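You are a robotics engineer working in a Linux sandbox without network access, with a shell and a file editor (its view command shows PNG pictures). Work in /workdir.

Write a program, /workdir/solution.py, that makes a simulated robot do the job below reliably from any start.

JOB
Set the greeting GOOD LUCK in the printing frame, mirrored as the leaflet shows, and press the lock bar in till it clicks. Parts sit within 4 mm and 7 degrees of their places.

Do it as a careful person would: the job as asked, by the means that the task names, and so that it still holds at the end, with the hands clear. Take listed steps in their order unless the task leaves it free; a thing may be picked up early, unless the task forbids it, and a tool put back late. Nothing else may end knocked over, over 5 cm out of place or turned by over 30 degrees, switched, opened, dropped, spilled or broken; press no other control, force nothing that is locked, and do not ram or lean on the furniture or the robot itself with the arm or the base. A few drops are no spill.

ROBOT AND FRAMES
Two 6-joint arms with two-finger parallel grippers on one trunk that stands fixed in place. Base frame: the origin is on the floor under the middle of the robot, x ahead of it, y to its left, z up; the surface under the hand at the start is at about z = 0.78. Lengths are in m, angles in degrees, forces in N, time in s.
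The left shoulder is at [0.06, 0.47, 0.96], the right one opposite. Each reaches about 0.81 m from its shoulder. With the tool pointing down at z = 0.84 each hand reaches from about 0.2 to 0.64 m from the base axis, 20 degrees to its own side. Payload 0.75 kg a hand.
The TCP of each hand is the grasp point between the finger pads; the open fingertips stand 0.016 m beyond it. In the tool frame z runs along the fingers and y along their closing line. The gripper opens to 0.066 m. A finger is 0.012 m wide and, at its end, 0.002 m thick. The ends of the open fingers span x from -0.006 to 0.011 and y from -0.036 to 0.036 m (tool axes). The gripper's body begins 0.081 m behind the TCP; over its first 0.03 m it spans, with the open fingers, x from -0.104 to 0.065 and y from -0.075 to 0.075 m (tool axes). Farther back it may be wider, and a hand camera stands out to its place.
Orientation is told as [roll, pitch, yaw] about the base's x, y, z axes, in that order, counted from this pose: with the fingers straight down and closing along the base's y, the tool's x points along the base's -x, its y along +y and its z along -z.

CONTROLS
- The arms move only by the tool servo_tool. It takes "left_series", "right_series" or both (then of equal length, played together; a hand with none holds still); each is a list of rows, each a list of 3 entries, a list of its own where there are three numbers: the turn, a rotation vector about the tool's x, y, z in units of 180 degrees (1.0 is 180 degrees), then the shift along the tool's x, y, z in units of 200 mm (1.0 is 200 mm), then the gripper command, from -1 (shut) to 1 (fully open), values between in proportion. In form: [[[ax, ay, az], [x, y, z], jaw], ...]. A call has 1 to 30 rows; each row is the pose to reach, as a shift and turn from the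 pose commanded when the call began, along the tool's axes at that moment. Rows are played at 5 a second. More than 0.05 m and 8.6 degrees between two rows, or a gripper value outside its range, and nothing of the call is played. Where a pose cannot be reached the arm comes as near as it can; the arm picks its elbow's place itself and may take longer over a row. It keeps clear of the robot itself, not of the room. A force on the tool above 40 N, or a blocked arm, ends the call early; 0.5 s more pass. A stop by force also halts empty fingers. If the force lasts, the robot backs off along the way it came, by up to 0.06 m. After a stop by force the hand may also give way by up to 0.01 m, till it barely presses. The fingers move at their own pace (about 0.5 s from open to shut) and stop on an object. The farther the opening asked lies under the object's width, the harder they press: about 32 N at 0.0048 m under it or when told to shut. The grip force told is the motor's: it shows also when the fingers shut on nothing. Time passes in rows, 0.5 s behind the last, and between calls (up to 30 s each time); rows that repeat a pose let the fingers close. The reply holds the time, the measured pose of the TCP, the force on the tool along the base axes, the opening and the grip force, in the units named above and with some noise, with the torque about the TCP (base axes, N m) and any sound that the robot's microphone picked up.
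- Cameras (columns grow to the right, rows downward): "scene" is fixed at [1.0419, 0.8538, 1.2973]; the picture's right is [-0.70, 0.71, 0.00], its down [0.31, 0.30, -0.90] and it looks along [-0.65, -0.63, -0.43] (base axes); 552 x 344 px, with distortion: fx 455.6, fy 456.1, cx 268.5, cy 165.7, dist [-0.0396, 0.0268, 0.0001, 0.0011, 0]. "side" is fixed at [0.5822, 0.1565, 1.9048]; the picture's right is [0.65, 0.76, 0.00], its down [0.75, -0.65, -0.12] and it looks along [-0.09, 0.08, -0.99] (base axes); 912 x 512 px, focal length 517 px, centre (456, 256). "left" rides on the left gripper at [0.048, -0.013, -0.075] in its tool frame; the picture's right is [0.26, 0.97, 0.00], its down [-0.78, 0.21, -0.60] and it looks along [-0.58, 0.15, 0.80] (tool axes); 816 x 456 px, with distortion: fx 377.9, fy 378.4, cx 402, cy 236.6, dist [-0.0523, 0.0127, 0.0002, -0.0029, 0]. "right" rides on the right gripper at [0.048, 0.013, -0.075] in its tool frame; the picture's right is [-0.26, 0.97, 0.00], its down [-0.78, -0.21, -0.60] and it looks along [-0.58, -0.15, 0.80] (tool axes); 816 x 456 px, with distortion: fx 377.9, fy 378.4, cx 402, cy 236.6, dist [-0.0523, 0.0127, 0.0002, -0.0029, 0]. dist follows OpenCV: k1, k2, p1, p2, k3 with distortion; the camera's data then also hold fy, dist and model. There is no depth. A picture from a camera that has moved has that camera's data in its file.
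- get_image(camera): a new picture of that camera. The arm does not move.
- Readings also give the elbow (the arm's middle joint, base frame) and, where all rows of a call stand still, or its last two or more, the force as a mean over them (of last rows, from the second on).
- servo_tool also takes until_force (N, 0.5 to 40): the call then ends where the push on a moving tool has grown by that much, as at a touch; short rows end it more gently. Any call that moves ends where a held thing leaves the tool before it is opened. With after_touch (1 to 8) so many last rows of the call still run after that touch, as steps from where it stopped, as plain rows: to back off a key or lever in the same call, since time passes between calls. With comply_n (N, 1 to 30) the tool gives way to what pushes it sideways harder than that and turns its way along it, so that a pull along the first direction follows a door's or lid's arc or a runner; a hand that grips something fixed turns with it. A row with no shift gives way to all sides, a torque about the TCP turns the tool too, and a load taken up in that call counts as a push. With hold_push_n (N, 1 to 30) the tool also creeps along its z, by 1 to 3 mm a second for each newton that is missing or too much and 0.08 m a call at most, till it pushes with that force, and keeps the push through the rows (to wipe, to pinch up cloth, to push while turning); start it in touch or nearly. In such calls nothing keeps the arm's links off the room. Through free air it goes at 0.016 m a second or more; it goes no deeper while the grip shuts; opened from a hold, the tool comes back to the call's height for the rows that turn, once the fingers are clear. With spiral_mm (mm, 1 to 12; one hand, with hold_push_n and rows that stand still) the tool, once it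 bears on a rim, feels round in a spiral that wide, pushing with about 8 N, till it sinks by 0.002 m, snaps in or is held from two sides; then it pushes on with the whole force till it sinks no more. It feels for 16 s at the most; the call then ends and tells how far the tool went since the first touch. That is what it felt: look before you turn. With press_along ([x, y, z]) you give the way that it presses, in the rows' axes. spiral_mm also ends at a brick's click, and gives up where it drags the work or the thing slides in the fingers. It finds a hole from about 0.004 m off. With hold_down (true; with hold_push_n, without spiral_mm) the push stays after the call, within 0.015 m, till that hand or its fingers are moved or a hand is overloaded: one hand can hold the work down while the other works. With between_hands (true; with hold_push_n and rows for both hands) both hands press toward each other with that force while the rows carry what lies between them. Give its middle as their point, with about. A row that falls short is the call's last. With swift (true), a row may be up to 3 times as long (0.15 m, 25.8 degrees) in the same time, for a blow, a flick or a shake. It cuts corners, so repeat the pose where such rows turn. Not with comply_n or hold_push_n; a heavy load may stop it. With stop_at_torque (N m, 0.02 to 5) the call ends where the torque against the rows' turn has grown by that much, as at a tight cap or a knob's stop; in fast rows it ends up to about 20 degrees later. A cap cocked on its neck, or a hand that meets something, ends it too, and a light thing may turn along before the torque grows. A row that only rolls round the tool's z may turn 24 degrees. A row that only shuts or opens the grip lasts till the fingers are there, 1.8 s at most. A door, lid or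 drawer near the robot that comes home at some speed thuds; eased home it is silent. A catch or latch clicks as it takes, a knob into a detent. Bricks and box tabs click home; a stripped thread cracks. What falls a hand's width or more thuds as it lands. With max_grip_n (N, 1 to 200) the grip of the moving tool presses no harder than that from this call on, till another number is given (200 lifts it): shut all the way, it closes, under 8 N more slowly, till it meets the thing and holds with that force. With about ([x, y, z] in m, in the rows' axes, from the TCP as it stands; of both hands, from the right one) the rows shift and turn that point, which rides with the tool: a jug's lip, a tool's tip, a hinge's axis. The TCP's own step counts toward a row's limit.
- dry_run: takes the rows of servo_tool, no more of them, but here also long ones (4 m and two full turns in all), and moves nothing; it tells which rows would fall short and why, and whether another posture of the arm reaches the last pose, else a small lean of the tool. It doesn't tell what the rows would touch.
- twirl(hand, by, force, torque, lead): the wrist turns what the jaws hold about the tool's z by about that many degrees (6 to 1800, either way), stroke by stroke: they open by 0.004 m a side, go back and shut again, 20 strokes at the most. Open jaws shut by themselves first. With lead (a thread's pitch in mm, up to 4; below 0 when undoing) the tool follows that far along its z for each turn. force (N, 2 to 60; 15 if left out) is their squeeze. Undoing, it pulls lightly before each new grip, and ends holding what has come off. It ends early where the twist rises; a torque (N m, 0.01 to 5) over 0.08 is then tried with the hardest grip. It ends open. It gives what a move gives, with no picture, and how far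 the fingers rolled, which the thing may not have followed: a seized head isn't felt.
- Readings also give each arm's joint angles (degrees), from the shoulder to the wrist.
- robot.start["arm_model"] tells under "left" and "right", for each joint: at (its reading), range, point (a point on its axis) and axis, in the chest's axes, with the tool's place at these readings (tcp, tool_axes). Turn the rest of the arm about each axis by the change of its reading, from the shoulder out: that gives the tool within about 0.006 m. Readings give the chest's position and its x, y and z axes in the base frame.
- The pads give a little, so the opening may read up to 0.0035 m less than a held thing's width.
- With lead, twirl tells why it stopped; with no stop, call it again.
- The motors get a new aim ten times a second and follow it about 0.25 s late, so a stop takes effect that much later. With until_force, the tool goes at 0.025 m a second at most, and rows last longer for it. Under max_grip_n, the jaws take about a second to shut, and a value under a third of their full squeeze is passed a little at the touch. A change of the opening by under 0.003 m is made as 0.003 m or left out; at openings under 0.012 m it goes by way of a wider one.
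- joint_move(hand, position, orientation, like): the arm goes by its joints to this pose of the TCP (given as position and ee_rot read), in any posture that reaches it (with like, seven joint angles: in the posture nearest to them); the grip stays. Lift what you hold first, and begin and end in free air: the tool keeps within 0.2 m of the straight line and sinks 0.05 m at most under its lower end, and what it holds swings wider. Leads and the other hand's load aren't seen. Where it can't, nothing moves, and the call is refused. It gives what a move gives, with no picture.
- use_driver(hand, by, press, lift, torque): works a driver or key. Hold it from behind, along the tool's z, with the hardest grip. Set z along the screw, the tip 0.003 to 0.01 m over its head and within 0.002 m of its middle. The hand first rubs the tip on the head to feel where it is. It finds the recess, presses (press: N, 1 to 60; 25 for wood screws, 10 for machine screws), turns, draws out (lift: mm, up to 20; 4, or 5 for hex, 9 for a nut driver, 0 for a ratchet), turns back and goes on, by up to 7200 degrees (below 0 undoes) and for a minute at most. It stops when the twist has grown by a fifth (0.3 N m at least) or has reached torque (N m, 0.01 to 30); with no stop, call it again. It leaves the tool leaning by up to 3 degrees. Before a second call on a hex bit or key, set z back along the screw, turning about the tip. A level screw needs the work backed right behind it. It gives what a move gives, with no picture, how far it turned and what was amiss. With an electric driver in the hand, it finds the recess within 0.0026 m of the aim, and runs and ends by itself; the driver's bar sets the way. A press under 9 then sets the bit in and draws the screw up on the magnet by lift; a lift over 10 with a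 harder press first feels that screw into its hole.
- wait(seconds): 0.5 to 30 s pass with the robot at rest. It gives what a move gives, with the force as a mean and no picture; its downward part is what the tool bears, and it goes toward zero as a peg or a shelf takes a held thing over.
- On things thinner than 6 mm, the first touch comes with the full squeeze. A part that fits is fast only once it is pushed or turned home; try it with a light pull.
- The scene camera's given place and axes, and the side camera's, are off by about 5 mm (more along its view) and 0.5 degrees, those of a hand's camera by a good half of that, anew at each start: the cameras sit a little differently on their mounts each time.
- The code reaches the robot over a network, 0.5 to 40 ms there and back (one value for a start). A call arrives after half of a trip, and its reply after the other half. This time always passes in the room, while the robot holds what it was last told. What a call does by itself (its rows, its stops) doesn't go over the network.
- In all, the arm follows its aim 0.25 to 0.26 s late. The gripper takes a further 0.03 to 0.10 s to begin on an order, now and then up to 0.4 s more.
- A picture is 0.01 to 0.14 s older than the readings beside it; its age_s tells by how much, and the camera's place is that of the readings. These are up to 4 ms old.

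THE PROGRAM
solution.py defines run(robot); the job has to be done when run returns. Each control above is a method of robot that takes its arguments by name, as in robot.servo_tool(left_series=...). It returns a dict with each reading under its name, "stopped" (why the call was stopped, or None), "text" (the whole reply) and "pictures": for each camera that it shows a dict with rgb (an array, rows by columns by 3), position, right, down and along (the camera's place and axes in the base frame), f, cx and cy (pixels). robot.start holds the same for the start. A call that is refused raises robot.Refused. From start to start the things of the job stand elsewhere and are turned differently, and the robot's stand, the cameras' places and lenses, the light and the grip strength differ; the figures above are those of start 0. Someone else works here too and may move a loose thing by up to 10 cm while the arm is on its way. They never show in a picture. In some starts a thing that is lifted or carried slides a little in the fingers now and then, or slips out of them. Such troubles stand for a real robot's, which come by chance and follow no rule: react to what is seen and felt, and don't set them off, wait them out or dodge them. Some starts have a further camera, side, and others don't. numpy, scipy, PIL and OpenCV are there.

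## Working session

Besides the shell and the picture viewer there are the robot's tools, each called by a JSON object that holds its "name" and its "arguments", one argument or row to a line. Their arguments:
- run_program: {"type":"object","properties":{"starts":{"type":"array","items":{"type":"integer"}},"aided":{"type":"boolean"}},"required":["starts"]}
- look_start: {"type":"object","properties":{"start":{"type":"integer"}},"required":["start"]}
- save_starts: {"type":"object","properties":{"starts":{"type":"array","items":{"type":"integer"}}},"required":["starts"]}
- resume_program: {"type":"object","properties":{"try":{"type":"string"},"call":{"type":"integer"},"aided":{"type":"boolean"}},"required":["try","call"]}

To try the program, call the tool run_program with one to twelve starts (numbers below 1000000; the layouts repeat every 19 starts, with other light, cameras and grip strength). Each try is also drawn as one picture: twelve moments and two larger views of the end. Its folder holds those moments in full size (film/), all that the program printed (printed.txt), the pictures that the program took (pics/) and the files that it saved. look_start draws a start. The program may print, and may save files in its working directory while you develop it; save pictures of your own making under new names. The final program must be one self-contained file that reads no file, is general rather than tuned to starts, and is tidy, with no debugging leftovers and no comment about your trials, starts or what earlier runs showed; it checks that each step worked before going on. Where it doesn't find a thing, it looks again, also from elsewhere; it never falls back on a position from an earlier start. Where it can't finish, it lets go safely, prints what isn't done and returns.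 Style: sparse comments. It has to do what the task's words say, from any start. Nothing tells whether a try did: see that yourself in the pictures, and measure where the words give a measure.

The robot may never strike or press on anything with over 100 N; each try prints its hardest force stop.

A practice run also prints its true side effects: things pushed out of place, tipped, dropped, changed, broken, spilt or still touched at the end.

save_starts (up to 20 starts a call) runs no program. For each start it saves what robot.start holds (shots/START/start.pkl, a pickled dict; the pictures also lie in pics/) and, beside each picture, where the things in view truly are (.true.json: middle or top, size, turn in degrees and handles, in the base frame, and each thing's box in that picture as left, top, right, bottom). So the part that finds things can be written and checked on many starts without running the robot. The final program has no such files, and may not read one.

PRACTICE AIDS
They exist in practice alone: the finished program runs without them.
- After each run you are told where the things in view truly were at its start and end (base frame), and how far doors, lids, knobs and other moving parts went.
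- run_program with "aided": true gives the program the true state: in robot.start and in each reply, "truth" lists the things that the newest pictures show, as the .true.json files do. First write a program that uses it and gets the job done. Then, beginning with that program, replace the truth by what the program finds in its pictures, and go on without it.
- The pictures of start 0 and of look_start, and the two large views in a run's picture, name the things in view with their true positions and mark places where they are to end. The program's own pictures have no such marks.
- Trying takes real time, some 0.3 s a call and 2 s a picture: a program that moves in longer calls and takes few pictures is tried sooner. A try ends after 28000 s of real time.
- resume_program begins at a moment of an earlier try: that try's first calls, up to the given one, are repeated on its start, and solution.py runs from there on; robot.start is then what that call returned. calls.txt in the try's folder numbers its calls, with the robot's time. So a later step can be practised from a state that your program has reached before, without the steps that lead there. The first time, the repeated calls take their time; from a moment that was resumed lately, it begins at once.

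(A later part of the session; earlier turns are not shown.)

```bash
cd /workdir && ls && wc -l src/* dev/* && cat build.sh && cat src/1_geom.py src/2_shapes.py
```

```text
__pycache__
build.sh
dev
dump.py
dump2.py
pics
runs
shots
solution.py
src
start0
     112 src/1_geom.py
     185 src/2_shapes.py
     253 src/3_arm.py
     296 src/4_vision.py
     336 src/5_find.py
     102 src/6_plan.py
     387 src/7_job.py
     111 dev/006_start4_left_err.pkl
      89 dev/006_start4_lin.pkl
      21 dev/006_start4_poses.pkl
      63 dev/006_start4_right_err.pkl
      70 dev/006_start4_sqrt.pkl
      74 dev/006_start4_srgb.pkl
     114 dev/006_start9_left_err.pkl
      88 dev/006_start9_lin.pkl
      26 dev/006_start9_poses.pkl
      95 dev/006_start9_right_err.pkl
      85 dev/006_start9_sqrt.pkl
      66 dev/006_start9_srgb.pkl
      12 dev/an1.py
      22 dev/an2.py
      28 dev/an3.py
      57 dev/arm0.py
       8 dev/cache_008_start1.pkl
       6 dev/cache_008_start5.pkl
       8 dev/cache_009_start0.pkl
       6 dev/cache_009_start10.pkl
      10 dev/cache_009_start11.pkl
      10 dev/cache_009_start12.pkl
       4 dev/cache_009_start2.pkl
       7 dev/cache_009_start3.pkl
       7 dev/cache_009_start4.pkl
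      11 dev/cache_009_start6.pkl
       9 dev/cache_009_start8.pkl
       8 dev/cache_009_start9.pkl
      13 dev/data.py
       6 dev/ed.py
      30 dev/exp1.py
      24 dev/fake.py
      14 dev/fit1.py
      17 dev/fit2.py
      27 dev/fr1.py
      25 dev/fr2.py
      16 dev/fr3.py
       8 dev/fr4.py
      28 dev/gl1.py
     100 dev/glyphs.pkl
      19 dev/hand1.py
      11 dev/hand2.py
      44 dev/hand3.py
     102 dev/hook.py
      29 dev/kin.py
      19 dev/leaf.py
      23 dev/lf1.py
       7 dev/lf2.py
      30 dev/lk.py
      22 dev/o1.txt
      18 dev/o2.txt
       6 dev/o4.txt
       6 dev/o9.txt
      15 dev/rec.py
    1671 dev/sol.py
      50 dev/surv.py
      15 dev/t1.py
       4 dev/t2.py
      21 dev/t3.py
       9 dev/t4.py
      14 dev/t5.py
      25 dev/t6.py
     170 dev/vis0.py
       1 dev/world_0.pkl
       7 dev/world_1.pkl
       3 dev/world_10.pkl
       5 dev/world_11.pkl
       1 dev/world_12.pkl
       5 dev/world_2.pkl
       5 dev/world_3.pkl
       7 dev/world_4.pkl
       4 dev/world_5.pkl
      12 dev/world_6.pkl
       5 dev/world_8.pkl
       3 dev/world_9.pkl
    5482 total
#!/bin/bash
# usage: build.sh [final | extra files]
cd /workdir
cat src/[0-9]*.py > dev/sol.py
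if [ "$1" = final ]; then cp dev/sol.py solution.py; else cat dev/sol.py "$@" dev/hook.py > solution.py; fi
python3 -m py_compile solution.py && wc -l solution.py
"""Set GOOD LUCK, mirrored, in the printing frame and lock it.

Lengths are in metres and angles in radians. Poses are 4 x 4 matrices, often stacked.
"""
import copy
import itertools

import cv2
import numpy as np
from scipy.linalg import block_diag
from scipy.spatial.transform import Rotation

MM = 1e-3
DEG = np.pi / 180
X, Y, Z = AXES = np.eye(3)
DOWN = np.diag([-1.0, 1.0, -1.0])
TABLE_HEIGHT = 0.78


class Trouble(Exception):
    """A step did not work; the job goes on after a new look."""


# ---------------------------------------------------------------- geometry

def turn(vector):
    vector = np.asarray(vector, float)
    return Rotation.from_rotvec(vector.reshape(-1, 3)).as_matrix().reshape(vector.shape + (3,))


def about(axis, angle):
    return turn(np.multiply.outer(angle, axis))


def rotvec(matrix):
    return Rotation.from_matrix(matrix.reshape(-1, 3, 3)).as_rotvec().reshape(matrix.shape[:-1])


def transposed(matrix):
    return np.swapaxes(matrix, -1, -2)


def length(vector):
    return np.linalg.norm(vector, axis=-1)


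def unit(vector):
    return vector / np.maximum(length(vector), 1e-12)[..., None]


def dot(a, b):
    return (a * b).sum(-1)


def grid(*ranges):
    return np.stack(np.meshgrid(*ranges, indexing='ij'), -1).reshape(-1, len(ranges))


def pose(rotation=AXES, place=(0, 0, 0)):
    rotation, place = np.asarray(rotation, float), np.asarray(place, float)
    result = np.zeros(np.broadcast_shapes(rotation.shape[:-2], place.shape[:-1]) + (4, 4))
    result[..., :3, :3], result[..., :3, 3], result[..., 3, 3] = rotation, place, 1
    return result


def origin(at):
    return at[..., :3, 3]


def axes(at):
    return at[..., :3, :3]


def inverse(at):
    back = transposed(axes(at))
    return pose(back, -dot(back, origin(at)[..., None, :]))


def apply(at, points):
    return points @ transposed(axes(at)) + origin(at)[..., None, :]


def shifted(at, shift):
    return pose(axes(at), origin(at) + shift)


def nudged(at, step):
    """Shift by step[:3] and turn in place by step[3:], along the base axes."""
    return pose(turn(step[..., 3:6]) @ axes(at), origin(at) + step[..., :3])


def step_between(start, end):
    return np.concatenate([origin(end) - origin(start),
                           rotvec(axes(end) @ transposed(axes(start)))], -1)


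def box_distance(points, at, half):
    local = np.abs((points - origin(at)) @ axes(at)) - half
    return length(np.maximum(local, 0)) + np.minimum(local.max(-1), 0)


def clearance(points, radii, boxes, far=0.04):
    """The smallest gap between each set of balls and the boxes, up to far."""
    gap = np.full(len(points), far)
    low, high = points.min(1) - np.max(radii), points.max(1) + np.max(radii)
    for at, half in boxes:
        reach = np.abs(axes(at)) @ half + far
        near = ((low < origin(at) + reach) & (high > origin(at) - reach)).all(1)
        if near.any():
            gap[near] = np.minimum(gap[near], (box_distance(points[near], at, half) - radii).min(1))
    return gap


# ---------------------------------------------------------------- shapes

# The frame's x runs along its rows and its y toward the red stripe; z = 0 is its floor.
ROWS = ('GOOD', 'LUCK')
BOARD = np.array([220, 500, 9]) * MM
LEAFLET, LEAFLET_SLOPE = np.array([304, 420, 1]) * MM, 60 * DEG
FRAME = np.array([115.4, 110, 15.8]) * MM
POCKET = np.array([91.7, 86.3, 11]) * MM
SPACER = np.array([90.1, 15.8, 15.8]) * MM
LOCK = np.array([90, 17.8, 11]) * MM
KNOB = np.array([27.4, 11, 10.8]) * MM
BLOCK_DEPTH, BLOCK_HEIGHT, RELIEF, STROKE = 25.35 * MM, 21 * MM, 2.3 * MM, 4.2


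def arc(x, y, a, b, start, end):
    angles = np.linspace(start, end, 25) * DEG
    return list(zip(x + a * np.cos(angles), y + b * np.sin(angles)))


# Each block's width and the middle lines of its mirrored letter, in mm.
LETTERS = {
    'C': (21.8, [arc(0, 0, 7.1, 8.9, -137, 137)]),
    'D': (21.5, [[(7, -11), (7, 11)], [(7, 8.9)] + arc(0.7, 0, 7.6, 8.9, 90, 270) + [(7, -8.9)]]),
    'G': (22.4, [arc(0, 0, 7.45, 8.9, -183, 130), [(-9.4, -0.6), (-0.4, -0.6)]]),
    'K': (25, [[(8.75, -11), (8.75, 11)], [(8.75, -3), (-8.6, 9.3)], [(1.6, 1), (-8.6, -9.7)]]),
    'L': (19.45, [[(5.95, -11), (5.95, 11)], [(5.95, -8.9), (-8, -8.9)]]),
    'O': (22.95, [arc(0, 0, 7.65, 8.9, 0, 375)]),
    'P': (20.4, [[(6.5, -11), (6.5, 11)], [(6.5, 8.9)] + arc(0.5, 3.6, 6.9, 5.3, 90, 270) + [(6.5, -1.7)]]),
    'Q': (24, [arc(0.2, 0, 8.1, 8.9, 0, 375), [(-0.4, -2.6), (-8.4, -8.7)]]),
    'T': (21, [[(-8.8, 8.9), (8.8, 8.9)], [(0, 8.9), (0, -11)]]),
    'U': (24, [[(-8.2, 11)] + arc(0, -1, 8.2, 7.9, 180, 360) + [(8.2, 11)]]),
}


def draw_letter(letter):
    """The letter at 10 px a millimetre; columns run along x and rows along y."""
    image = np.zeros((280, 280), np.uint8)
    for line in LETTERS[letter][1]:
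        line = np.array(line, float)
        across = unit(np.gradient(line, axis=0))[:, ::-1] * [-1, 1] * STROKE / 2
        for k in range(len(line) - 1):
            quad = np.vstack([line[k:k + 2] + across[k:k + 2], (line[k:k + 2] - across[k:k + 2])[::-1]])
            cv2.fillConvexPoly(image, np.round(quad * 10 + 139.5).astype(np.int32), 1)
    return image


class Shape:
    """Solid boxes, and points on edges that a camera can find.

    An edge point has a place, a direction, and a normal and a span for both faces that meet there.
    A ridge shows when one of these faces does; any other edge needs both.
    """

    def __init__(self, size):
        self.half = np.array(size) / 2
        self.solids, self.rows = [], []

    def line(self, start, end, normals=(Z, Z), spans=(0 * Z, 0 * Z), ridge=True, spacing=4 * MM):
        count = max(3, int(length(end - start) / spacing))
        for share in (np.arange(count) + 1) / (count + 1):
            self.rows.append(np.r_[start + share * (end - start), unit(end - start),
                                   np.ravel(normals), np.ravel(spans), ridge])

    def box(self, centre, size, solid=True, spacing=3.5 * MM):
        half = np.diag(size) / 2
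        if solid:
            self.solids.append((np.array(centre, float), np.array(size) / 2))
        for k, a, b in itertools.product(range(3), (-1, 1), (-1, 1)):
            first, second = a * half[k - 1], b * half[k - 2]
            middle = centre + first + second
            self.line(middle - half[k], middle + half[k], (unit(first), unit(second)),
                      (-2 * second, -2 * first), spacing=spacing)
        return self

    def done(self):
        rows = np.array(self.rows)
        self.points, self.directions, self.ridges = rows[:, :3], rows[:, 3:6], rows[:, 18] > 0
        self.normals, self.spans = rows[:, 6:12].reshape(-1, 2, 3), rows[:, 12:18].reshape(-1, 2, 3)
        self.hull = np.vstack([centre + half * grid(*[np.linspace(-1, 1, 2 + int(h / (8 * MM))) for h in half])
                               for centre, half in self.solids])
        return self


def outline(width, depth, centre):
    corners = centre + np.array([[-1, -1, 0], [1, -1, 0], [1, 1, 0], [-1, 1, 0]]) * [width, depth, 0] / 2
    return zip(corners, np.roll(corners, -1, 0))


def frame_shape():
    shape, wall = Shape(FRAME), (FRAME - POCKET) / 2
    shape.box(Z * (POCKET[2] - FRAME[2] / 2), FRAME, solid=False, spacing=4.5 * MM)
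    shape.solids.append((-Z * wall[2], np.r_[FRAME[:2] / 2, wall[2]]))
    for start, end in outline(*POCKET[:2], 0 * Z):
        out, up = unit(start + end), Z * POCKET[2]
        shape.line(start + up, end + up, (Z, -out), (out * wall, -up))
        shape.line(start, end, (Z, -out), (-out * POCKET, up), ridge=False)
        shape.solids.append((out * (POCKET + wall) / 2 + up / 2,
                             np.where(out != 0, wall, np.r_[FRAME[:2], POCKET[2]]) / 2))
    for start, end in outline(80.2 * MM, 6 * MM, np.array([0, 49.05, 11.3]) * MM):
        shape.line(start, end)
    return shape.done()


def lock_shape():
    shape = Shape(LOCK).box(0 * Z, LOCK).box(Z * (LOCK[2] + KNOB[2]) / 2, KNOB)
    for side in (-1, 1):
        rivet = np.c_[arc(30 * side, 0, 3, 3, 0, 360)[::3], np.full(9, 5.7)] * MM
        for start, end in zip(rivet, rivet[1:]):
            shape.rows.append(np.r_[(start + end) / 2, unit(end - start), Z, Z, np.zeros(6), True])
    return shape.done()


def block_shape(letter):
    size = np.array([LETTERS[letter][0] * MM, BLOCK_DEPTH, BLOCK_HEIGHT])
    shape = Shape(size).box(0 * Z, size)
    contours, _ = cv2.findContours(draw_letter(letter), cv2.RETR_LIST, cv2.CHAIN_APPROX_NONE)
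    for contour in contours:
        points = np.c_[(contour[:, 0] - 139.5) / 10 * MM, np.full(len(contour), BLOCK_HEIGHT / 2)]
        for k in range(0, len(points), 20):
            before, here, after = points[k - 7], points[k], points[(k + 7) % len(points)]
            if unit(here - before) @ unit(after - here) > 0.9:
                along = unit(after - before)
                out = np.cross(Z, along)
                shape.rows.append(np.r_[here + Z * RELIEF, along, Z, -out, np.zeros(6), False])
                shape.rows.append(np.r_[here, along, Z, out, np.zeros(6), False])
    return shape.done()


def leaflet_shape():
    """The sheet, from its lower right corner; x runs up its slope."""
    shape = Shape(LEAFLET)
    shape.solids.append((LEAFLET / 2, LEAFLET / 2))
    for start, end in outline(*LEAFLET[:2], LEAFLET / 2):
        shape.line(start, end, spacing=8 * MM)
    return shape.done()


def plain_shape(size, spacing=3.5 * MM):
    return Shape(size).box(0 * Z, size, spacing=spacing).done()


SHAPES = {'board': plain_shape(BOARD, 8 * MM), 'frame': frame_shape(), 'spacer': plain_shape(SPACER),
          'leaflet': leaflet_shape(), 'lock': lock_shape(), 'block': plain_shape([22.7 * MM] * 3),
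          **{letter: block_shape(letter) for letter in LETTERS}}

# How far a pose may be off: shift, turn and, for a block not yet read, stretch.
FIXED = np.r_[[0.05 * MM] * 3, [0.02 * DEG] * 3]
SEEN = np.r_[[0.3 * MM] * 3, [0.7 * DEG] * 3]
RESTING = np.r_[3 * MM, 3 * MM, 0.3 * MM, 0.2 * DEG, 0.2 * DEG, 8 * DEG]
LOOSE = np.r_[[4 * MM] * 3, [10 * DEG] * 3]
HELD = np.r_[4 * MM, 0.5 * MM, 4 * MM, 2 * DEG, 10 * DEG, 1 * DEG]


class Body:
    """A thing with its pose. A 'block' is one whose letter is not known yet."""

    def __init__(self, name, at, doubt=LOOSE):
        self.name, self.shape, self.stretch = name, SHAPES.get(name), np.ones(3)
        self.expect(at, doubt)

    def expect(self, at, doubt, along=AXES):
        self.at, self.expected, self.doubt, self.doubt_axes = at, at, doubt, along

    def relabel(self, turned):
        """The same box in the same place, with other axes."""
        self.stretch = self.stretch @ np.abs(turned)
        self.expect(self.at @ pose(turned), self.doubt)

    @property
    def centre(self):
        return origin(self.at)

    @property
    def half(self):
        return self.shape.half * self.stretch

    @property
    def hull(self):
        return self.shape.hull * self.stretch

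    def boxes(self, at=None):
        at = self.at if at is None else at
        return [(at @ pose(place=centre), half * self.stretch) for centre, half in self.shape.solids]
```

```bash
cd /workdir && cat src/3_arm.py
```

```text
# ---------------------------------------------------------------- arms

UPPER_ARM, BEND, FOREARM, WRIST = np.hypot(0.06, 0.3), np.arctan2(0.06, 0.3), 0.3, 0.1997
JOINT_LOW = np.array([-110, -70, 24, -100, 14, -168]) * DEG
JOINT_HIGH = np.array([110, 62, 150, 100, 116, 168]) * DEG
FINGERTIPS = pose(place=(2.85 * MM, 0, 16.2 * MM))
FULL_OPENING = 66 * MM
# Hand frame: the tool's axes, between the fingertips. Rows: z, back x, front x, inner y, outer y.
FINGER = np.array([[0, -4.85, 4.85, 0, 2.6], [-37, -18.6, 12.1, 3.84, 19.15],
                   [-55, -25, 16, 5.7, 25.5], [-80, -30, 22, 8, 29]]) * MM
HAND_BALLS = np.array(
    [[x, y, -107, 15] for x in (-12, 8) for y in range(-64, 65, 16)]
    + [[x, y, z, 14] for x, z in ((-91, -129), (-79, -135), (-67, -141)) for y in (-14, 0, 14)]
    + [[-45, 0, -140, 20], [51, -8, -93, 16], [51, 8, -93, 16]]
    + [[0, 0, z, 38] for z in range(-140, -216, -25)]) * MM


def finger_section(z):
    return [np.interp(-z, -FINGER[:, 0], FINGER[:, k]) for k in range(1, 5)]


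def finger_points():
    points = []
    for z in -np.r_[0:32:4, 32:81:8] * MM:
        back, front, inner, outer = finger_section(z)
        front += 10 * MM * (-78 * MM < z < -58 * MM)
        points += [[x, outer, z] for x in np.linspace(back, front, 3 if z > -6 * MM else 5)]
        points += [[back, inner, z], [front, inner, z]]
    return np.array(points)


FINGER_POINTS = finger_points()


def hand_balls(opening):
    points = np.vstack([FINGER_POINTS, FINGER_POINTS * [1, -1, 1], HAND_BALLS[:, :3]])
    radii = np.r_[np.zeros(2 * len(FINGER_POINTS)), HAND_BALLS[:, 3]]
    sides = np.repeat([0.5, -0.5, 0], [len(FINGER_POINTS)] * 2 + [len(HAND_BALLS)])
    return points + np.multiply.outer(opening, np.outer(sides, Y)), radii


def read_pose(position, angles):
    return pose(Rotation.from_euler('xyz', angles, degrees=True).as_matrix() @ DOWN, position)


def gravity_load(q):
    """What the arm's weight asks of each joint, in arbitrary units."""
    upper, fore = q[..., 1] + BEND, q[..., 1] + q[..., 2]
    c, s, c4, s4 = np.cos(fore), np.sin(fore), np.cos(q[..., 3]), np.sin(q[..., 3])
    c5, s5 = np.cos(q[..., 4]), np.sin(q[..., 4])
    tool = s * c5 + c * c4 * s5
    elbow = s + 0.4 * tool
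    return np.stack([0 * s, np.sin(upper) + 0.5 * elbow, elbow, -s * s4 * s5,
                     c * s5 + s * c4 * c5, 0 * s], -1)


class Arm:
    """Kinematics, their calibration, and moves that make up for sag and friction."""

    # Joint offsets, the camera's mount, and the give of the joints under load.
    SPREAD = np.r_[np.array([1.5, 1.5, 2, 2, 2, 4]) * DEG, [3 * MM] * 3, [0.4 * DEG] * 3,
                   np.array([0.01, 0.7, 0.7, 0.5, 0.5, 0.01]) * DEG]
    SAG = np.array([0, 0.98, 0.5, 0.35, 0.22, 0]) * DEG
    DRAG = np.array([0.15, 0.2, 0.15, 0.11, 0.16, 0.17]) * DEG
    DRAG_PER_LOAD = np.array([0, 0.52, 0.28, 0.06, 0.05, 0]) * DEG

    def __init__(self, robot, name):
        self.robot, self.name = robot, name
        start = robot.start
        self.side = 1 if name == 'left' else -1
        self.shoulder = np.round(np.add(start['chest position'],
                                        start['arm_model'][name]['point'][1]), 3)
        self.read(start)
        picture = start['pictures'][name]
        u, _, v = np.linalg.svd(np.array([picture[k] for k in ('right', 'down', 'along')]).T)
        self.mount = inverse(self.forward(self.q)) @ pose(u @ v, picture['position'])
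        self.camera_in_hand = inverse(FINGERTIPS) @ self.mount
        self.calibration = np.zeros(len(self.SPREAD))
        self.drift = np.eye(4)
        self.learned = np.zeros((2, 6))
        self.command = None
        self.jaw = FULL_OPENING
        self.load = self.held = None

    def read(self, reply):
        self.reply = reply
        self.q = self.backward(read_pose(reply[self.name + '_position'], reply[self.name + '_ee_rot']))
        self.opening = reply[self.name + '_width']

    def elbow(self, q):
        return self.shoulder + UPPER_ARM * (about(Z, q[..., 0]) @ about(Y, q[..., 1] + BEND))[..., 2]

    def forward(self, q):
        fore = about(Z, q[..., 0]) @ about(Y, q[..., 1] + q[..., 2])
        tool = fore @ about(Z, q[..., 3]) @ about(Y, q[..., 4]) @ about(Z, q[..., 5])
        return pose(tool, self.elbow(q) + FOREARM * fore[..., 2] + WRIST * tool[..., 2])

    def backward(self, tool):
        wrist = origin(tool) - WRIST * tool[..., :3, 2] - self.shoulder
        bend = np.arccos(np.clip((dot(wrist, wrist) - UPPER_ARM ** 2 - FOREARM ** 2)
                                 / (2 * UPPER_ARM * FOREARM), -1, 1))
        lean = (np.arctan2(length(wrist[..., :2]), wrist[..., 2])
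                - np.arctan2(FOREARM * np.sin(bend), UPPER_ARM + FOREARM * np.cos(bend)))
        heading = np.arctan2(wrist[..., 1], wrist[..., 0])
        rest = transposed(about(Z, heading) @ about(Y, lean + bend)) @ axes(tool)
        return np.stack([heading, lean - BEND, bend + BEND,
                         np.arctan2(rest[..., 1, 2], rest[..., 0, 2]),
                         np.arccos(np.clip(rest[..., 2, 2], -1, 1)),
                         np.arctan2(rest[..., 2, 1], -rest[..., 2, 0])], -1)

    def camera(self, q, calibration=None):
        c = self.calibration if calibration is None else calibration
        true = q + c[..., :6] + c[..., 12:] * gravity_load(q)
        return self.forward(true) @ nudged(self.mount, c[..., 6:12])

    def hand(self, q=None):
        return self.drift @ self.camera(self.q if q is None else q) @ inverse(self.camera_in_hand)

    def joints(self, hand):
        c = self.calibration
        tool = self.camera_in_hand @ inverse(nudged(self.mount, c[6:12]))
        q = self.backward(inverse(self.drift) @ hand @ tool) - c[:6]
        return q - c[12:] * gravity_load(q)

    @staticmethod
    def leeway(q):
        return np.minimum(q - JOINT_LOW, JOINT_HIGH - q).min(-1)

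    def room(self, hands, opening, boxes, load=None):
        """The gap between the boxes and the hand, its forearm and what it holds."""
        points, radii = hand_balls(opening)
        if load is not None:
            points, radii = np.vstack([points, load]), np.r_[radii, np.zeros(len(load))]
        elbow = self.elbow(self.joints(hands))[:, None]
        wrist = apply(hands, -Z[None] * (WRIST + FINGERTIPS[2, 3]))
        forearm = wrist + np.linspace(0, 1, 9)[:, None] * (elbow - wrist)
        return np.minimum(clearance(apply(hands, points), radii, boxes),
                          clearance(forearm, 0.04, boxes))

    def aim(self, q, way):
        """The command that brings the joints to q when they move the given ways."""
        load = gravity_load(q)
        learned = np.where(way > 0, self.learned[0], np.where(way < 0, self.learned[1], 0))
        return q - self.SAG * load + way * (self.DRAG + self.DRAG_PER_LOAD * np.abs(load)) + learned

    def jump(self, q):
        """An absolute move; it also tells what the motors are commanded to."""
        self.command, self.way = self.aim(q, np.zeros(6)), np.zeros(6)
        tool = self.forward(self.command)
        angles = Rotation.from_matrix(axes(tool) @ DOWN).as_euler('xyz', degrees=True)
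        self.read(self.robot.joint_move(hand=self.name, position=origin(tool).tolist(),
                                        orientation=angles.tolist()))

    def send(self, commands, **options):
        for first in range(0, len(commands), 30):
            batch = np.array(commands[first:first + 30])
            steps = inverse(self.forward(self.command)) @ self.forward(batch)
            rows = [[(rotvec(axes(step)) / np.pi).tolist(), (origin(step) / 0.2).tolist(),
                     float(np.clip(2 * self.jaw / FULL_OPENING - 1, -1, 1))] for step in steps]
            self.read(self.robot.servo_tool(**{self.name + '_series': rows}, **options))
            self.command = batch[-1]
            if self.reply['stopped']:
                raise Trouble(f"the {self.name} arm was stopped: {self.reply['stopped']}")

    def follow(self, path, learn=False):
        last, commands = self.q, []
        for q in path:
            moves = np.abs(q - last) > 0.04 * DEG
            last, self.way = np.where(moves, q, last), np.where(moves, np.sign(q - last), self.way)
            commands.append(self.aim(q, self.way))
        self.send(commands + commands[-1:])
        if learn:
            error = np.clip(last - self.q, -0.3 * DEG, 0.3 * DEG)
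            self.learned += 0.7 * error * np.array([self.way > 0, self.way < 0])

    def line(self, goal, pace=6 * MM, learn=False):
        """A straight move that slows down toward its end."""
        here = self.hand()
        step = step_between(here, goal)
        rows = max(length(step[:3]) / pace, length(step[3:]) / (3 * DEG), 0.01)
        left = np.r_[np.arange(0.7, rows, 1)[::-1], [0.2] * int(rows > 0.3), 0] / rows
        self.follow(self.joints(nudged(here, (1 - left[:, None]) * step)), learn)

    def settle(self, goal, within=0.8 * MM, tries=3):
        for _ in range(tries):
            self.line(goal, learn=True)
            error = step_between(self.hand(), goal)
            if length(error * [1, 1, 0.5, 0.02, 0.02, 0.02]) < within:
                break

    def route(self, goal, boxes, load=None):
        """Hand poses from here to the goal: as low and straight as the boxes allow."""
        here, q = self.hand(), self.joints(goal)
        share = np.linspace(0, 1, 41)[:, None]
        ramp = np.minimum(1, 5 * np.minimum(share, 1 - share))
        turning = self.hand(self.q + share * (q - self.q))
        straight = pose(axes(turning), origin(here) + share * (origin(goal) - origin(here)))
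        best = (-np.inf, None)
        for rise, back in sorted(grid([0, .02, .04, .07, .12, .2], [0, .04, .08, .14]), key=sum):
            for base in (straight, turning):
                hands = shifted(base, ramp * (rise * Z - back * X))
                path = self.joints(hands)
                if (self.leeway(path).min() < min(self.leeway(self.q), 0) - 5 * DEG
                        or np.abs(np.diff(path, axis=0)).max() > 25 * DEG):
                    continue
                gap = self.room(hands, self.jaw if load is None else self.opening, boxes, load)
                margin = (gap - (min(gap[0], gap[-1], 12 * MM) - MM) * (1 - ramp[:, 0])
                          - 12 * MM * ramp[:, 0]).min()
                if margin >= 0:
                    return path
                best = max(best, (gap.min(), path), key=lambda found: found[0])
        if best[0] < min(0, self.room(here[None], self.opening, boxes, load)[0]) - MM:
            raise Trouble(f'the {self.name} hand has no free way')
        return best[1]

    def travel(self, goal, boxes, load=None):
        path = self.route(goal, boxes, load)
        tools = self.forward(path)
        steps = step_between(tools[:-1], tools[1:])
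        pace = 30 * MM if load is None else 24 * MM
        effort = np.r_[0, np.cumsum(np.maximum(length(steps[:, :3]) / pace,
                                               length(steps[:, 3:]) / (6.4 * DEG)) + 1e-6)]
        ease = [0.15, 0.6] if effort[-1] > 1.5 else []
        inner = np.linspace(0.6 * bool(ease), effort[-1] - 0.6 * bool(ease), int(effort[-1]) + 2)
        marks = np.r_[inner, effort[-1] - np.array(ease[:1]), effort[-1]]
        self.follow(np.array([np.interp(marks, effort, joint) for joint in path.T]).T)

    def grip(self, opening, **options):
        self.jaw = opening
        self.send([self.command], **options)

    def viewpoint(self, spot, eye, boxes, roll=None):
        """A hand pose that shows the spot between the open fingers, from near the eye."""
        distance = length(eye - spot)
        slopes = grid(*[np.arange(-1.2, 1.3, 0.15)] * 2)
        toward = unit(np.c_[slopes, np.ones(len(slopes))])
        toward = toward[np.argsort(-toward @ (eye - spot))[:120]]
        level = turn(unit(np.cross(Z, toward)) * np.arccos(toward[:, 2:])) @ DOWN
        turns = level[:, None] @ about(Z, np.arange(0, 360, 15) * DEG) @ about(X, -6 * DEG)
        cameras = pose(turns, (spot + distance * toward)[:, None]).reshape(-1, 4, 4)
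        hands = cameras @ inverse(self.camera_in_hand)
        q = self.joints(hands)
        cost = (length(origin(cameras) - eye) / distance * 5 + 0.3 * np.abs(q - self.q)[:, :5].sum(1)
                + 0.5 * np.abs(q[:, 5] - (self.q[5] if roll is None else roll)))
        order = [k for k in np.argsort(cost) if self.leeway(q[k]) > 4 * DEG]
        for first in range(0, len(order), 60):
            batch = hands[order[first:first + 60]]
            free = self.room(batch, FULL_OPENING, boxes) > 20 * MM
            if free.any():
                return batch[free.argmax()]
        return None
```

```bash
cd /workdir && cat src/4_vision.py
```

```text
# ---------------------------------------------------------------- measuring in pictures

def sample(image, pixels, method=cv2.INTER_LINEAR):
    pixels = pixels.astype(np.float32)
    return cv2.remap(image, pixels[..., 0], pixels[..., 1], method, borderMode=cv2.BORDER_REPLICATE)


class View:
    """A picture of a hand camera, and where that camera was."""

    def __init__(self, arm, picture):
        self.arm, self.q, self.opening = arm, arm.q, arm.opening
        self.image = picture['rgb'].astype(np.float32) / 255
        self.focus = np.array([picture['f'], picture.get('fy', picture['f'])])
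        self.centre = np.array([picture['cx'], picture['cy']])
        self.distortion = np.array(picture.get('dist', np.zeros(5)), float)
        self.at = self.expected = arm.hand() @ arm.camera_in_hand
        self.doubt = np.r_[[1.5 * MM] * 3, [0.3 * DEG] * 3]
        tone = cv2.blur(np.sqrt(self.image + 0.01), (3, 1))
        self.grain = max(np.median(length(tone[2::8] - tone[:-2:8])), 0.005)
        self.edge_maps = None
        self.mask_fingers()

    def mask_fingers(self):
        hidden = np.zeros(self.image.shape[:2], np.uint8)
        wedge = [[x, y, z] for z, back, front, *ys in FINGER for x in (back, front) for y in ys]
        knuckle = [[x * MM, y * MM, z * MM] for x, z in arc(17, -68, 11, 11, -70, 110) for y in (6, 29)]
        for points, side in itertools.product((wedge, knuckle), (-1, 1)):
            local = apply(inverse(self.arm.camera_in_hand), (points + Y * self.opening / 2) * [1, side, 1])
            local = ((local + local[:, None]) / 2).reshape(-1, 3)
            cv2.fillConvexPoly(hidden, cv2.convexHull(self.pixels(local).astype(np.int32)), 1)
        self.free = 1 - cv2.dilate(hidden, np.ones((7, 7)))
        self.free[:4] = self.free[-4:] = self.free[:, :4] = self.free[:, -4:] = 0

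    def pixels(self, local):
        flat = local[..., :2] / np.maximum(local[..., 2:], MM)
        x, y = flat[..., 0], flat[..., 1]
        k1, k2, p1, p2, k3 = self.distortion
        r = np.minimum(x * x + y * y, 2)
        bend = 1 + r * (k1 + r * (k2 + r * k3))
        tight = r < 2
        return np.stack([x * bend + tight * (2 * p1 * x * y + p2 * (r + 2 * x * x)),
                         y * bend + tight * (2 * p2 * x * y + p1 * (r + 2 * y * y))], -1) * self.focus + self.centre

    def local(self, points):
        return (points - origin(self.at)) @ axes(self.at)

    def project(self, points):
        return self.pixels(self.local(points))

    def shows(self, pixels):
        height, width = self.free.shape
        return self.free[np.clip(pixels[..., 1], 0, height - 1).astype(int),
                         np.clip(pixels[..., 0], 0, width - 1).astype(int)] > 0

    def rays(self, pixels):
        flat = cv2.undistortPoints(((pixels - self.centre) / self.focus)[:, None], AXES, self.distortion)[:, 0]
        return np.c_[flat, np.ones(len(flat))]

    def hidden(self, points, bodies, own=None):
        result = np.zeros(len(points), bool)
        eye, middle = origin(self.at), points.mean(0)
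        sight = unit(middle - eye)
        for body in bodies:
            if (length(np.cross(body.centre - eye, sight))
                    > length(body.half) + length(points - middle).max() + 10 * MM):
                continue
            grow = 0.4 * MM if body is not own and body.name not in ('board', 'frame') else -0.3 * MM
            for at, half in body.boxes():
                start, way = (points - origin(at)) @ axes(at), (eye - points) @ axes(at) + 1e-12
                low, high = (-half - grow - start) / way, (half + grow - start) / way
                leaves = np.maximum(low, high).min(1)
                result |= (leaves > np.minimum(low, high).max(1)) & (leaves > 0.005)
        return result

    def edges(self, body, others):
        """The body's edge points in sight: their numbers, pixels and normals in the picture."""
        shape, turned = body.shape, axes(body.at).T
        own = shape.points * body.stretch
        points = apply(body.at, own)
        facing = dot(shape.normals, ((origin(self.at) - body.centre) @ turned.T - own)[:, None]) > 0
        pixels = self.project(points)
        seen = np.flatnonzero(np.where(shape.ridges, facing.any(1), facing.all(1)) & self.shows(pixels))
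        if len(seen):
            seen = seen[~self.hidden(points[seen], {body, *others}, body)]
        points, pixels = points[seen], pixels[seen]
        along = self.project(points + 0.1 * MM * shape.directions[seen] @ turned) - pixels
        normals = unit(along)[:, ::-1] * [-1, 1]
        spans = shape.spans[seen] @ turned
        widths = np.abs(dot(self.project(points[:, None] + spans) - pixels[:, None], normals[:, None]))
        clear = ((~facing[seen] | (widths > 3.5) | ~spans.any(-1)).all(1)
                 & (length(along) * self.local(points)[:, 2] > 0.025 * MM * self.focus[0]))
        return seen[clear], pixels[clear], normals[clear]

    def profiles(self, pixels, normals, reach):
        """Offsets across the edges, with the contrast there as seen and in linear light."""
        steps = np.arange(-reach - 2, reach + 2.1, 0.5)
        line = pixels[:, None] + steps[:, None] * normals[:, None]
        along = (normals[:, ::-1] * [1, -1])[:, None]
        colours = sum(sample(self.image, line + k * along, cv2.INTER_CUBIC) for k in (-1.2, 0, 1.2)).clip(0) / 3
        tone, light = np.sqrt(colours + 0.01), colours ** 2.2
        return ((steps[3:] + steps[:-3]) / 2, length(tone[:, 3:] - tone[:, :-3]) / self.grain,
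                length(light[:, 3:] - light[:, :-3]))

    def find_edges(self, pixels, normals, reach):
        """The offset of the likeliest edge near each point, and how clear it is (0 to 1)."""
        offsets, contrast, light = self.profiles(pixels, normals, reach)
        inner = contrast[:, 2:-2]
        peaks = (inner >= contrast[:, 1:-3]) & (inner > contrast[:, 3:-1])
        score = peaks * np.minimum(inner, 10 + 0.1 * inner) * np.exp(-(offsets[2:-2] / reach) ** 2)
        rows, best = np.arange(len(pixels)), score.argmax(1) + 2
        clear = np.clip((contrast[rows, best] - 1.8) / 4, 0, 1) * (score.max(1) > 0)
        best += np.argmax([light[rows, best + k] for k in (-1, 0, 1)], 0) - 1
        a, b, c = (light[rows, best + k] for k in (-1, 0, 1))
        return offsets[best] + np.clip(0.25 * (a - c) / np.minimum(a - 2 * b + c, -1e-9), -0.5, 0.5), clear

    def slopes(self, points, normals):
        """How far a pixel moves along its normal when its point moves."""
        local = self.local(points)
        return (np.c_[normals, -dot(normals, local[:, :2]) / local[:, 2]]
                * self.focus[0] / local[:, 2:] @ axes(self.at).T)


def levers(slopes, points, centre):
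    return np.c_[slopes, np.cross(points - centre, slopes)]


class Fit:
    """One least-squares step for the poses of views and bodies, and for the arms' calibration."""

    def __init__(self, views, bodies=(), arms=()):
        self.views, self.bodies, self.arms = views, bodies, arms
        things = [*views, *bodies, *arms]
        sizes = [6] * len(views) + [9] * len(bodies) + [len(Arm.SPREAD)] * len(arms)
        self.columns = dict(zip(things, np.split(np.arange(sum(sizes)), np.cumsum(sizes))))
        self.matrix, self.pull = np.zeros((sum(sizes),) * 2), np.zeros(sum(sizes))

    def add(self, errors, weights, *terms):
        terms = [(self.columns[thing][:slope.shape[1]], slope) for thing, slope in terms if thing in self.columns]
        if terms:
            columns, slopes = (np.hstack(part) for part in zip(*terms))
            self.matrix[np.ix_(columns, columns)] += slopes.T @ (slopes * weights[:, None])
            self.pull[columns] += slopes.T @ (weights * errors)

    def solve(self):
        for view in self.views:
            if view.arm in self.arms:
                model = view.arm.camera(view.q)
                tweaks = view.arm.calibration + 1e-5 * np.eye(len(Arm.SPREAD))
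                slopes = step_between(model, view.arm.camera(view.q, tweaks)).T / 1e-5
                self.add(step_between(view.at, model), np.repeat([0.25 * MM, 0.05 * DEG], 3) ** -2,
                         (view, np.eye(6)), (view.arm, -slopes))
            else:
                self.add(step_between(view.at, view.expected), view.doubt ** -2, (view, np.eye(6)))
        for body in self.bodies:
            doubt = np.r_[body.doubt, [0.06 if body.name == 'block' else 1e-5] * 3]
            slopes = block_diag(body.doubt_axes.T, body.doubt_axes.T, AXES)
            self.add(slopes @ np.r_[step_between(body.at, body.expected), 1 - body.stretch], doubt ** -2,
                     (body, slopes))
        for arm in self.arms:
            self.add(-arm.calibration, Arm.SPREAD ** -2, (arm, np.eye(len(Arm.SPREAD))))
        step = np.linalg.solve(self.matrix, self.pull)
        for thing in [*self.views, *self.bodies]:
            thing.at = nudged(thing.at, step[self.columns[thing]])
        for body in self.bodies:
            body.stretch = body.stretch + step[self.columns[body][6:]]
        for arm in self.arms:
            arm.calibration = arm.calibration + step[self.columns[arm]]


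def match_features(views):
    """Pairs of views with the rays along which both see the same spots."""
    sift, found = cv2.SIFT_create(700, contrastThreshold=0.02), []
    for view in views:
        grey = np.sqrt(view.image.mean(2))
        points, codes = sift.detectAndCompute((grey * 255).astype(np.uint8), cv2.erode(view.free, np.ones((13, 13))))
        if len(points) > 10:
            found.append((view, view.rays(np.array([point.pt for point in points]) - 0.25),
                          np.sqrt(codes / codes.sum(1, keepdims=True))))
    pairs = []
    for (a, rays_a, codes_a), (b, rays_b, codes_b) in itertools.combinations(found, 2):
        distance = 2 - 2 * codes_a @ codes_b.T
        best, two = distance.argmin(1), np.partition(distance, 1, axis=1)
        good = (two[:, 0] < 0.65 * two[:, 1]) & (distance.argmin(0)[best] == np.arange(len(best)))
        if good.sum() >= 5:
            pairs.append((a, b, rays_a[good], rays_b[best[good]]))
    return pairs


def add_features(fit, pairs, slack):
    """Rays to one spot meet, and mostly near the table's top."""
    for a, b, *rays in pairs:
        rays = [ray @ axes(view.at).T for view, ray in zip((a, b), rays)]
        leans = [ray / np.minimum(ray[:, 2:], -0.1) for ray in rays]
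        hits = [origin(view.at) + lean * (TABLE_HEIGHT + 6 * MM - view.at[2, 3]) for view, lean in zip((a, b), leans)]
        parallax, apart = leans[0] - leans[1], hits[1] - hits[0]
        ways = [np.cross(Z, unit(parallax)), unit(parallax)]
        doubts = [slack, np.hypot(slack, 15 * MM * length(parallax))]
        errors = [dot(apart, way) for way in ways]
        trust = (1 + (errors[0] / doubts[0]) ** 2 + (errors[1] / doubts[1]) ** 2) ** -2
        for way, error, share in zip(ways, errors, (0.2, 0.2 * (slack > 3 * MM))):
            slopes = [levers(way - Z * dot(way, lean)[:, None], hit, origin(view.at))
                      for view, lean, hit in zip((a, b), leans, hits)]
            fit.add(error, share * trust / slack ** 2, (a, slopes[0]), (b, -slopes[1]))


def calibrate(views, pairs):
    arms = list(dict.fromkeys(view.arm for view in views))
    for slack in np.repeat([60, 30, 15, 8, 4, 2, 1, 0.5], 3) * MM:
        fit = Fit(views, arms=arms)
        add_features(fit, pairs, slack)
        fit.solve()


def refine(views, bodies, others=(), reaches=(5, 3, 2), cameras=False, arms=(), pairs=()):
    """Moves the bodies, and the cameras if asked, till the bodies' edges lie on the pictures'."""
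    everything = {*bodies, *others}
    for reach in reaches:
        matches = []
        for view, body in itertools.product(views, bodies):
            seen, pixels, normals = view.edges(body, everything)
            if len(seen):
                offsets, clear = view.find_edges(pixels, normals, reach)
                matches.append((view, body, seen, pixels + offsets[:, None] * normals, normals, clear))
        for slack in (reach / 2, reach / 3):
            fit = Fit(views if cameras else [], bodies, arms)
            add_features(fit, pairs, 0.5 * MM)
            for view, body, seen, found, normals, clear in matches:
                own = body.shape.points[seen]
                points = apply(body.at, own * body.stretch)
                errors, slopes = dot(found - view.project(points), normals), view.slopes(points, normals)
                fit.add(errors, clear / (1 + (errors / slack) ** 2) ** 2,
                        (view, -levers(slopes, points, origin(view.at))),
                        (body, np.c_[levers(slopes, points, body.centre), slopes @ axes(body.at) * own]))
            fit.solve()


def support(views, body, others):
    """The share of the body's edge points in sight that lie on an edge, and their number."""
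    hits = [[]]
    for view in views:
        seen, pixels, normals = view.edges(body, others)
        if len(seen):
            offsets, clear = view.find_edges(pixels, normals, 2)
            hits.append(np.minimum(3 * clear, 1) * (np.abs(offsets) < 1))
    hits = np.concatenate(hits)
    return hits.sum() / max(len(hits), 1), len(hits)


def best_step(views, bodies, others, steps, centre):
    """Which of the steps, about the centre, best brings the bodies onto edges in the pictures."""
    score = -0.01 * length(steps / (np.abs(steps).max(0) + 1e-9))
    for view, body in itertools.product(views, bodies):
        seen, pixels, normals = view.edges(body, {*bodies, *others})
        if len(seen):
            points = apply(body.at, body.shape.points[seen] * body.stretch)
            moves = levers(view.slopes(points, normals), points, centre) @ steps.T
            offsets, contrast, _ = view.profiles(pixels, normals, min(np.ceil(np.abs(moves).max()), 40))
            ridge = contrast >= cv2.dilate(contrast, np.ones((1, 5)))
            gain = cv2.dilate((ridge * np.clip((contrast - 1.8) / 6, 0, 1)).astype(np.float32), np.ones((1, 5)))
            gain = cv2.GaussianBlur(gain, (9, 1), 2)
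            index = np.clip(np.round((moves - offsets[0]) * 2), 0, len(offsets) - 1).astype(int)
            score = score + np.take_along_axis(gain, index, 1).sum(0)
    return steps[score.argmax()]


def find_fingers(arm, views):
    """Measures where the camera sits relative to the fingertips, from their outline."""
    view = copy.copy(views[0])
    view.image = np.median([other.image for other in views], 0)
    view.free = np.ones_like(view.free)
    view.at = view.expected = arm.camera_in_hand
    view.doubt = np.repeat([3 * MM, 0.3 * DEG], 3)
    fingers = Body('fingers', np.eye(4), FIXED)
    fingers.shape = shape = Shape(Z)
    opening = np.mean([other.opening for other in views])
    for side in (-1, 1):
        def corner(z, x, y):
            section = finger_section(z * MM)
            return np.array([section[x], side * (section[y] + opening / 2), z * MM])
        for start, end in (((0, 1, 3), (-22, 1, 3)), ((0, 0, 2), (-37, 0, 2)), ((0, 0, 2), (0, 1, 2))):
            shape.line(corner(*start), corner(*end), (-Z, -Z), spacing=1.5 * MM)
    shape.solids.append((Z, 0 * Z))
    shape.done()
    for reach in (6, 2):
        steps = grid(*[np.linspace(-reach, reach, 13) * MM] * 3, [0], [0], [0])
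        view.at = shifted(view.at, -best_step([view], [fingers], [], steps, 0 * Z)[:3])
    refine([view], [fingers], [], (6, 4, 3, 2, 2), cameras=True)
    if support([view], fingers, [])[0] > 0.7:
        arm.camera_in_hand = view.at
        for other in views:
            other.mask_fingers()
        return True
    return False
```

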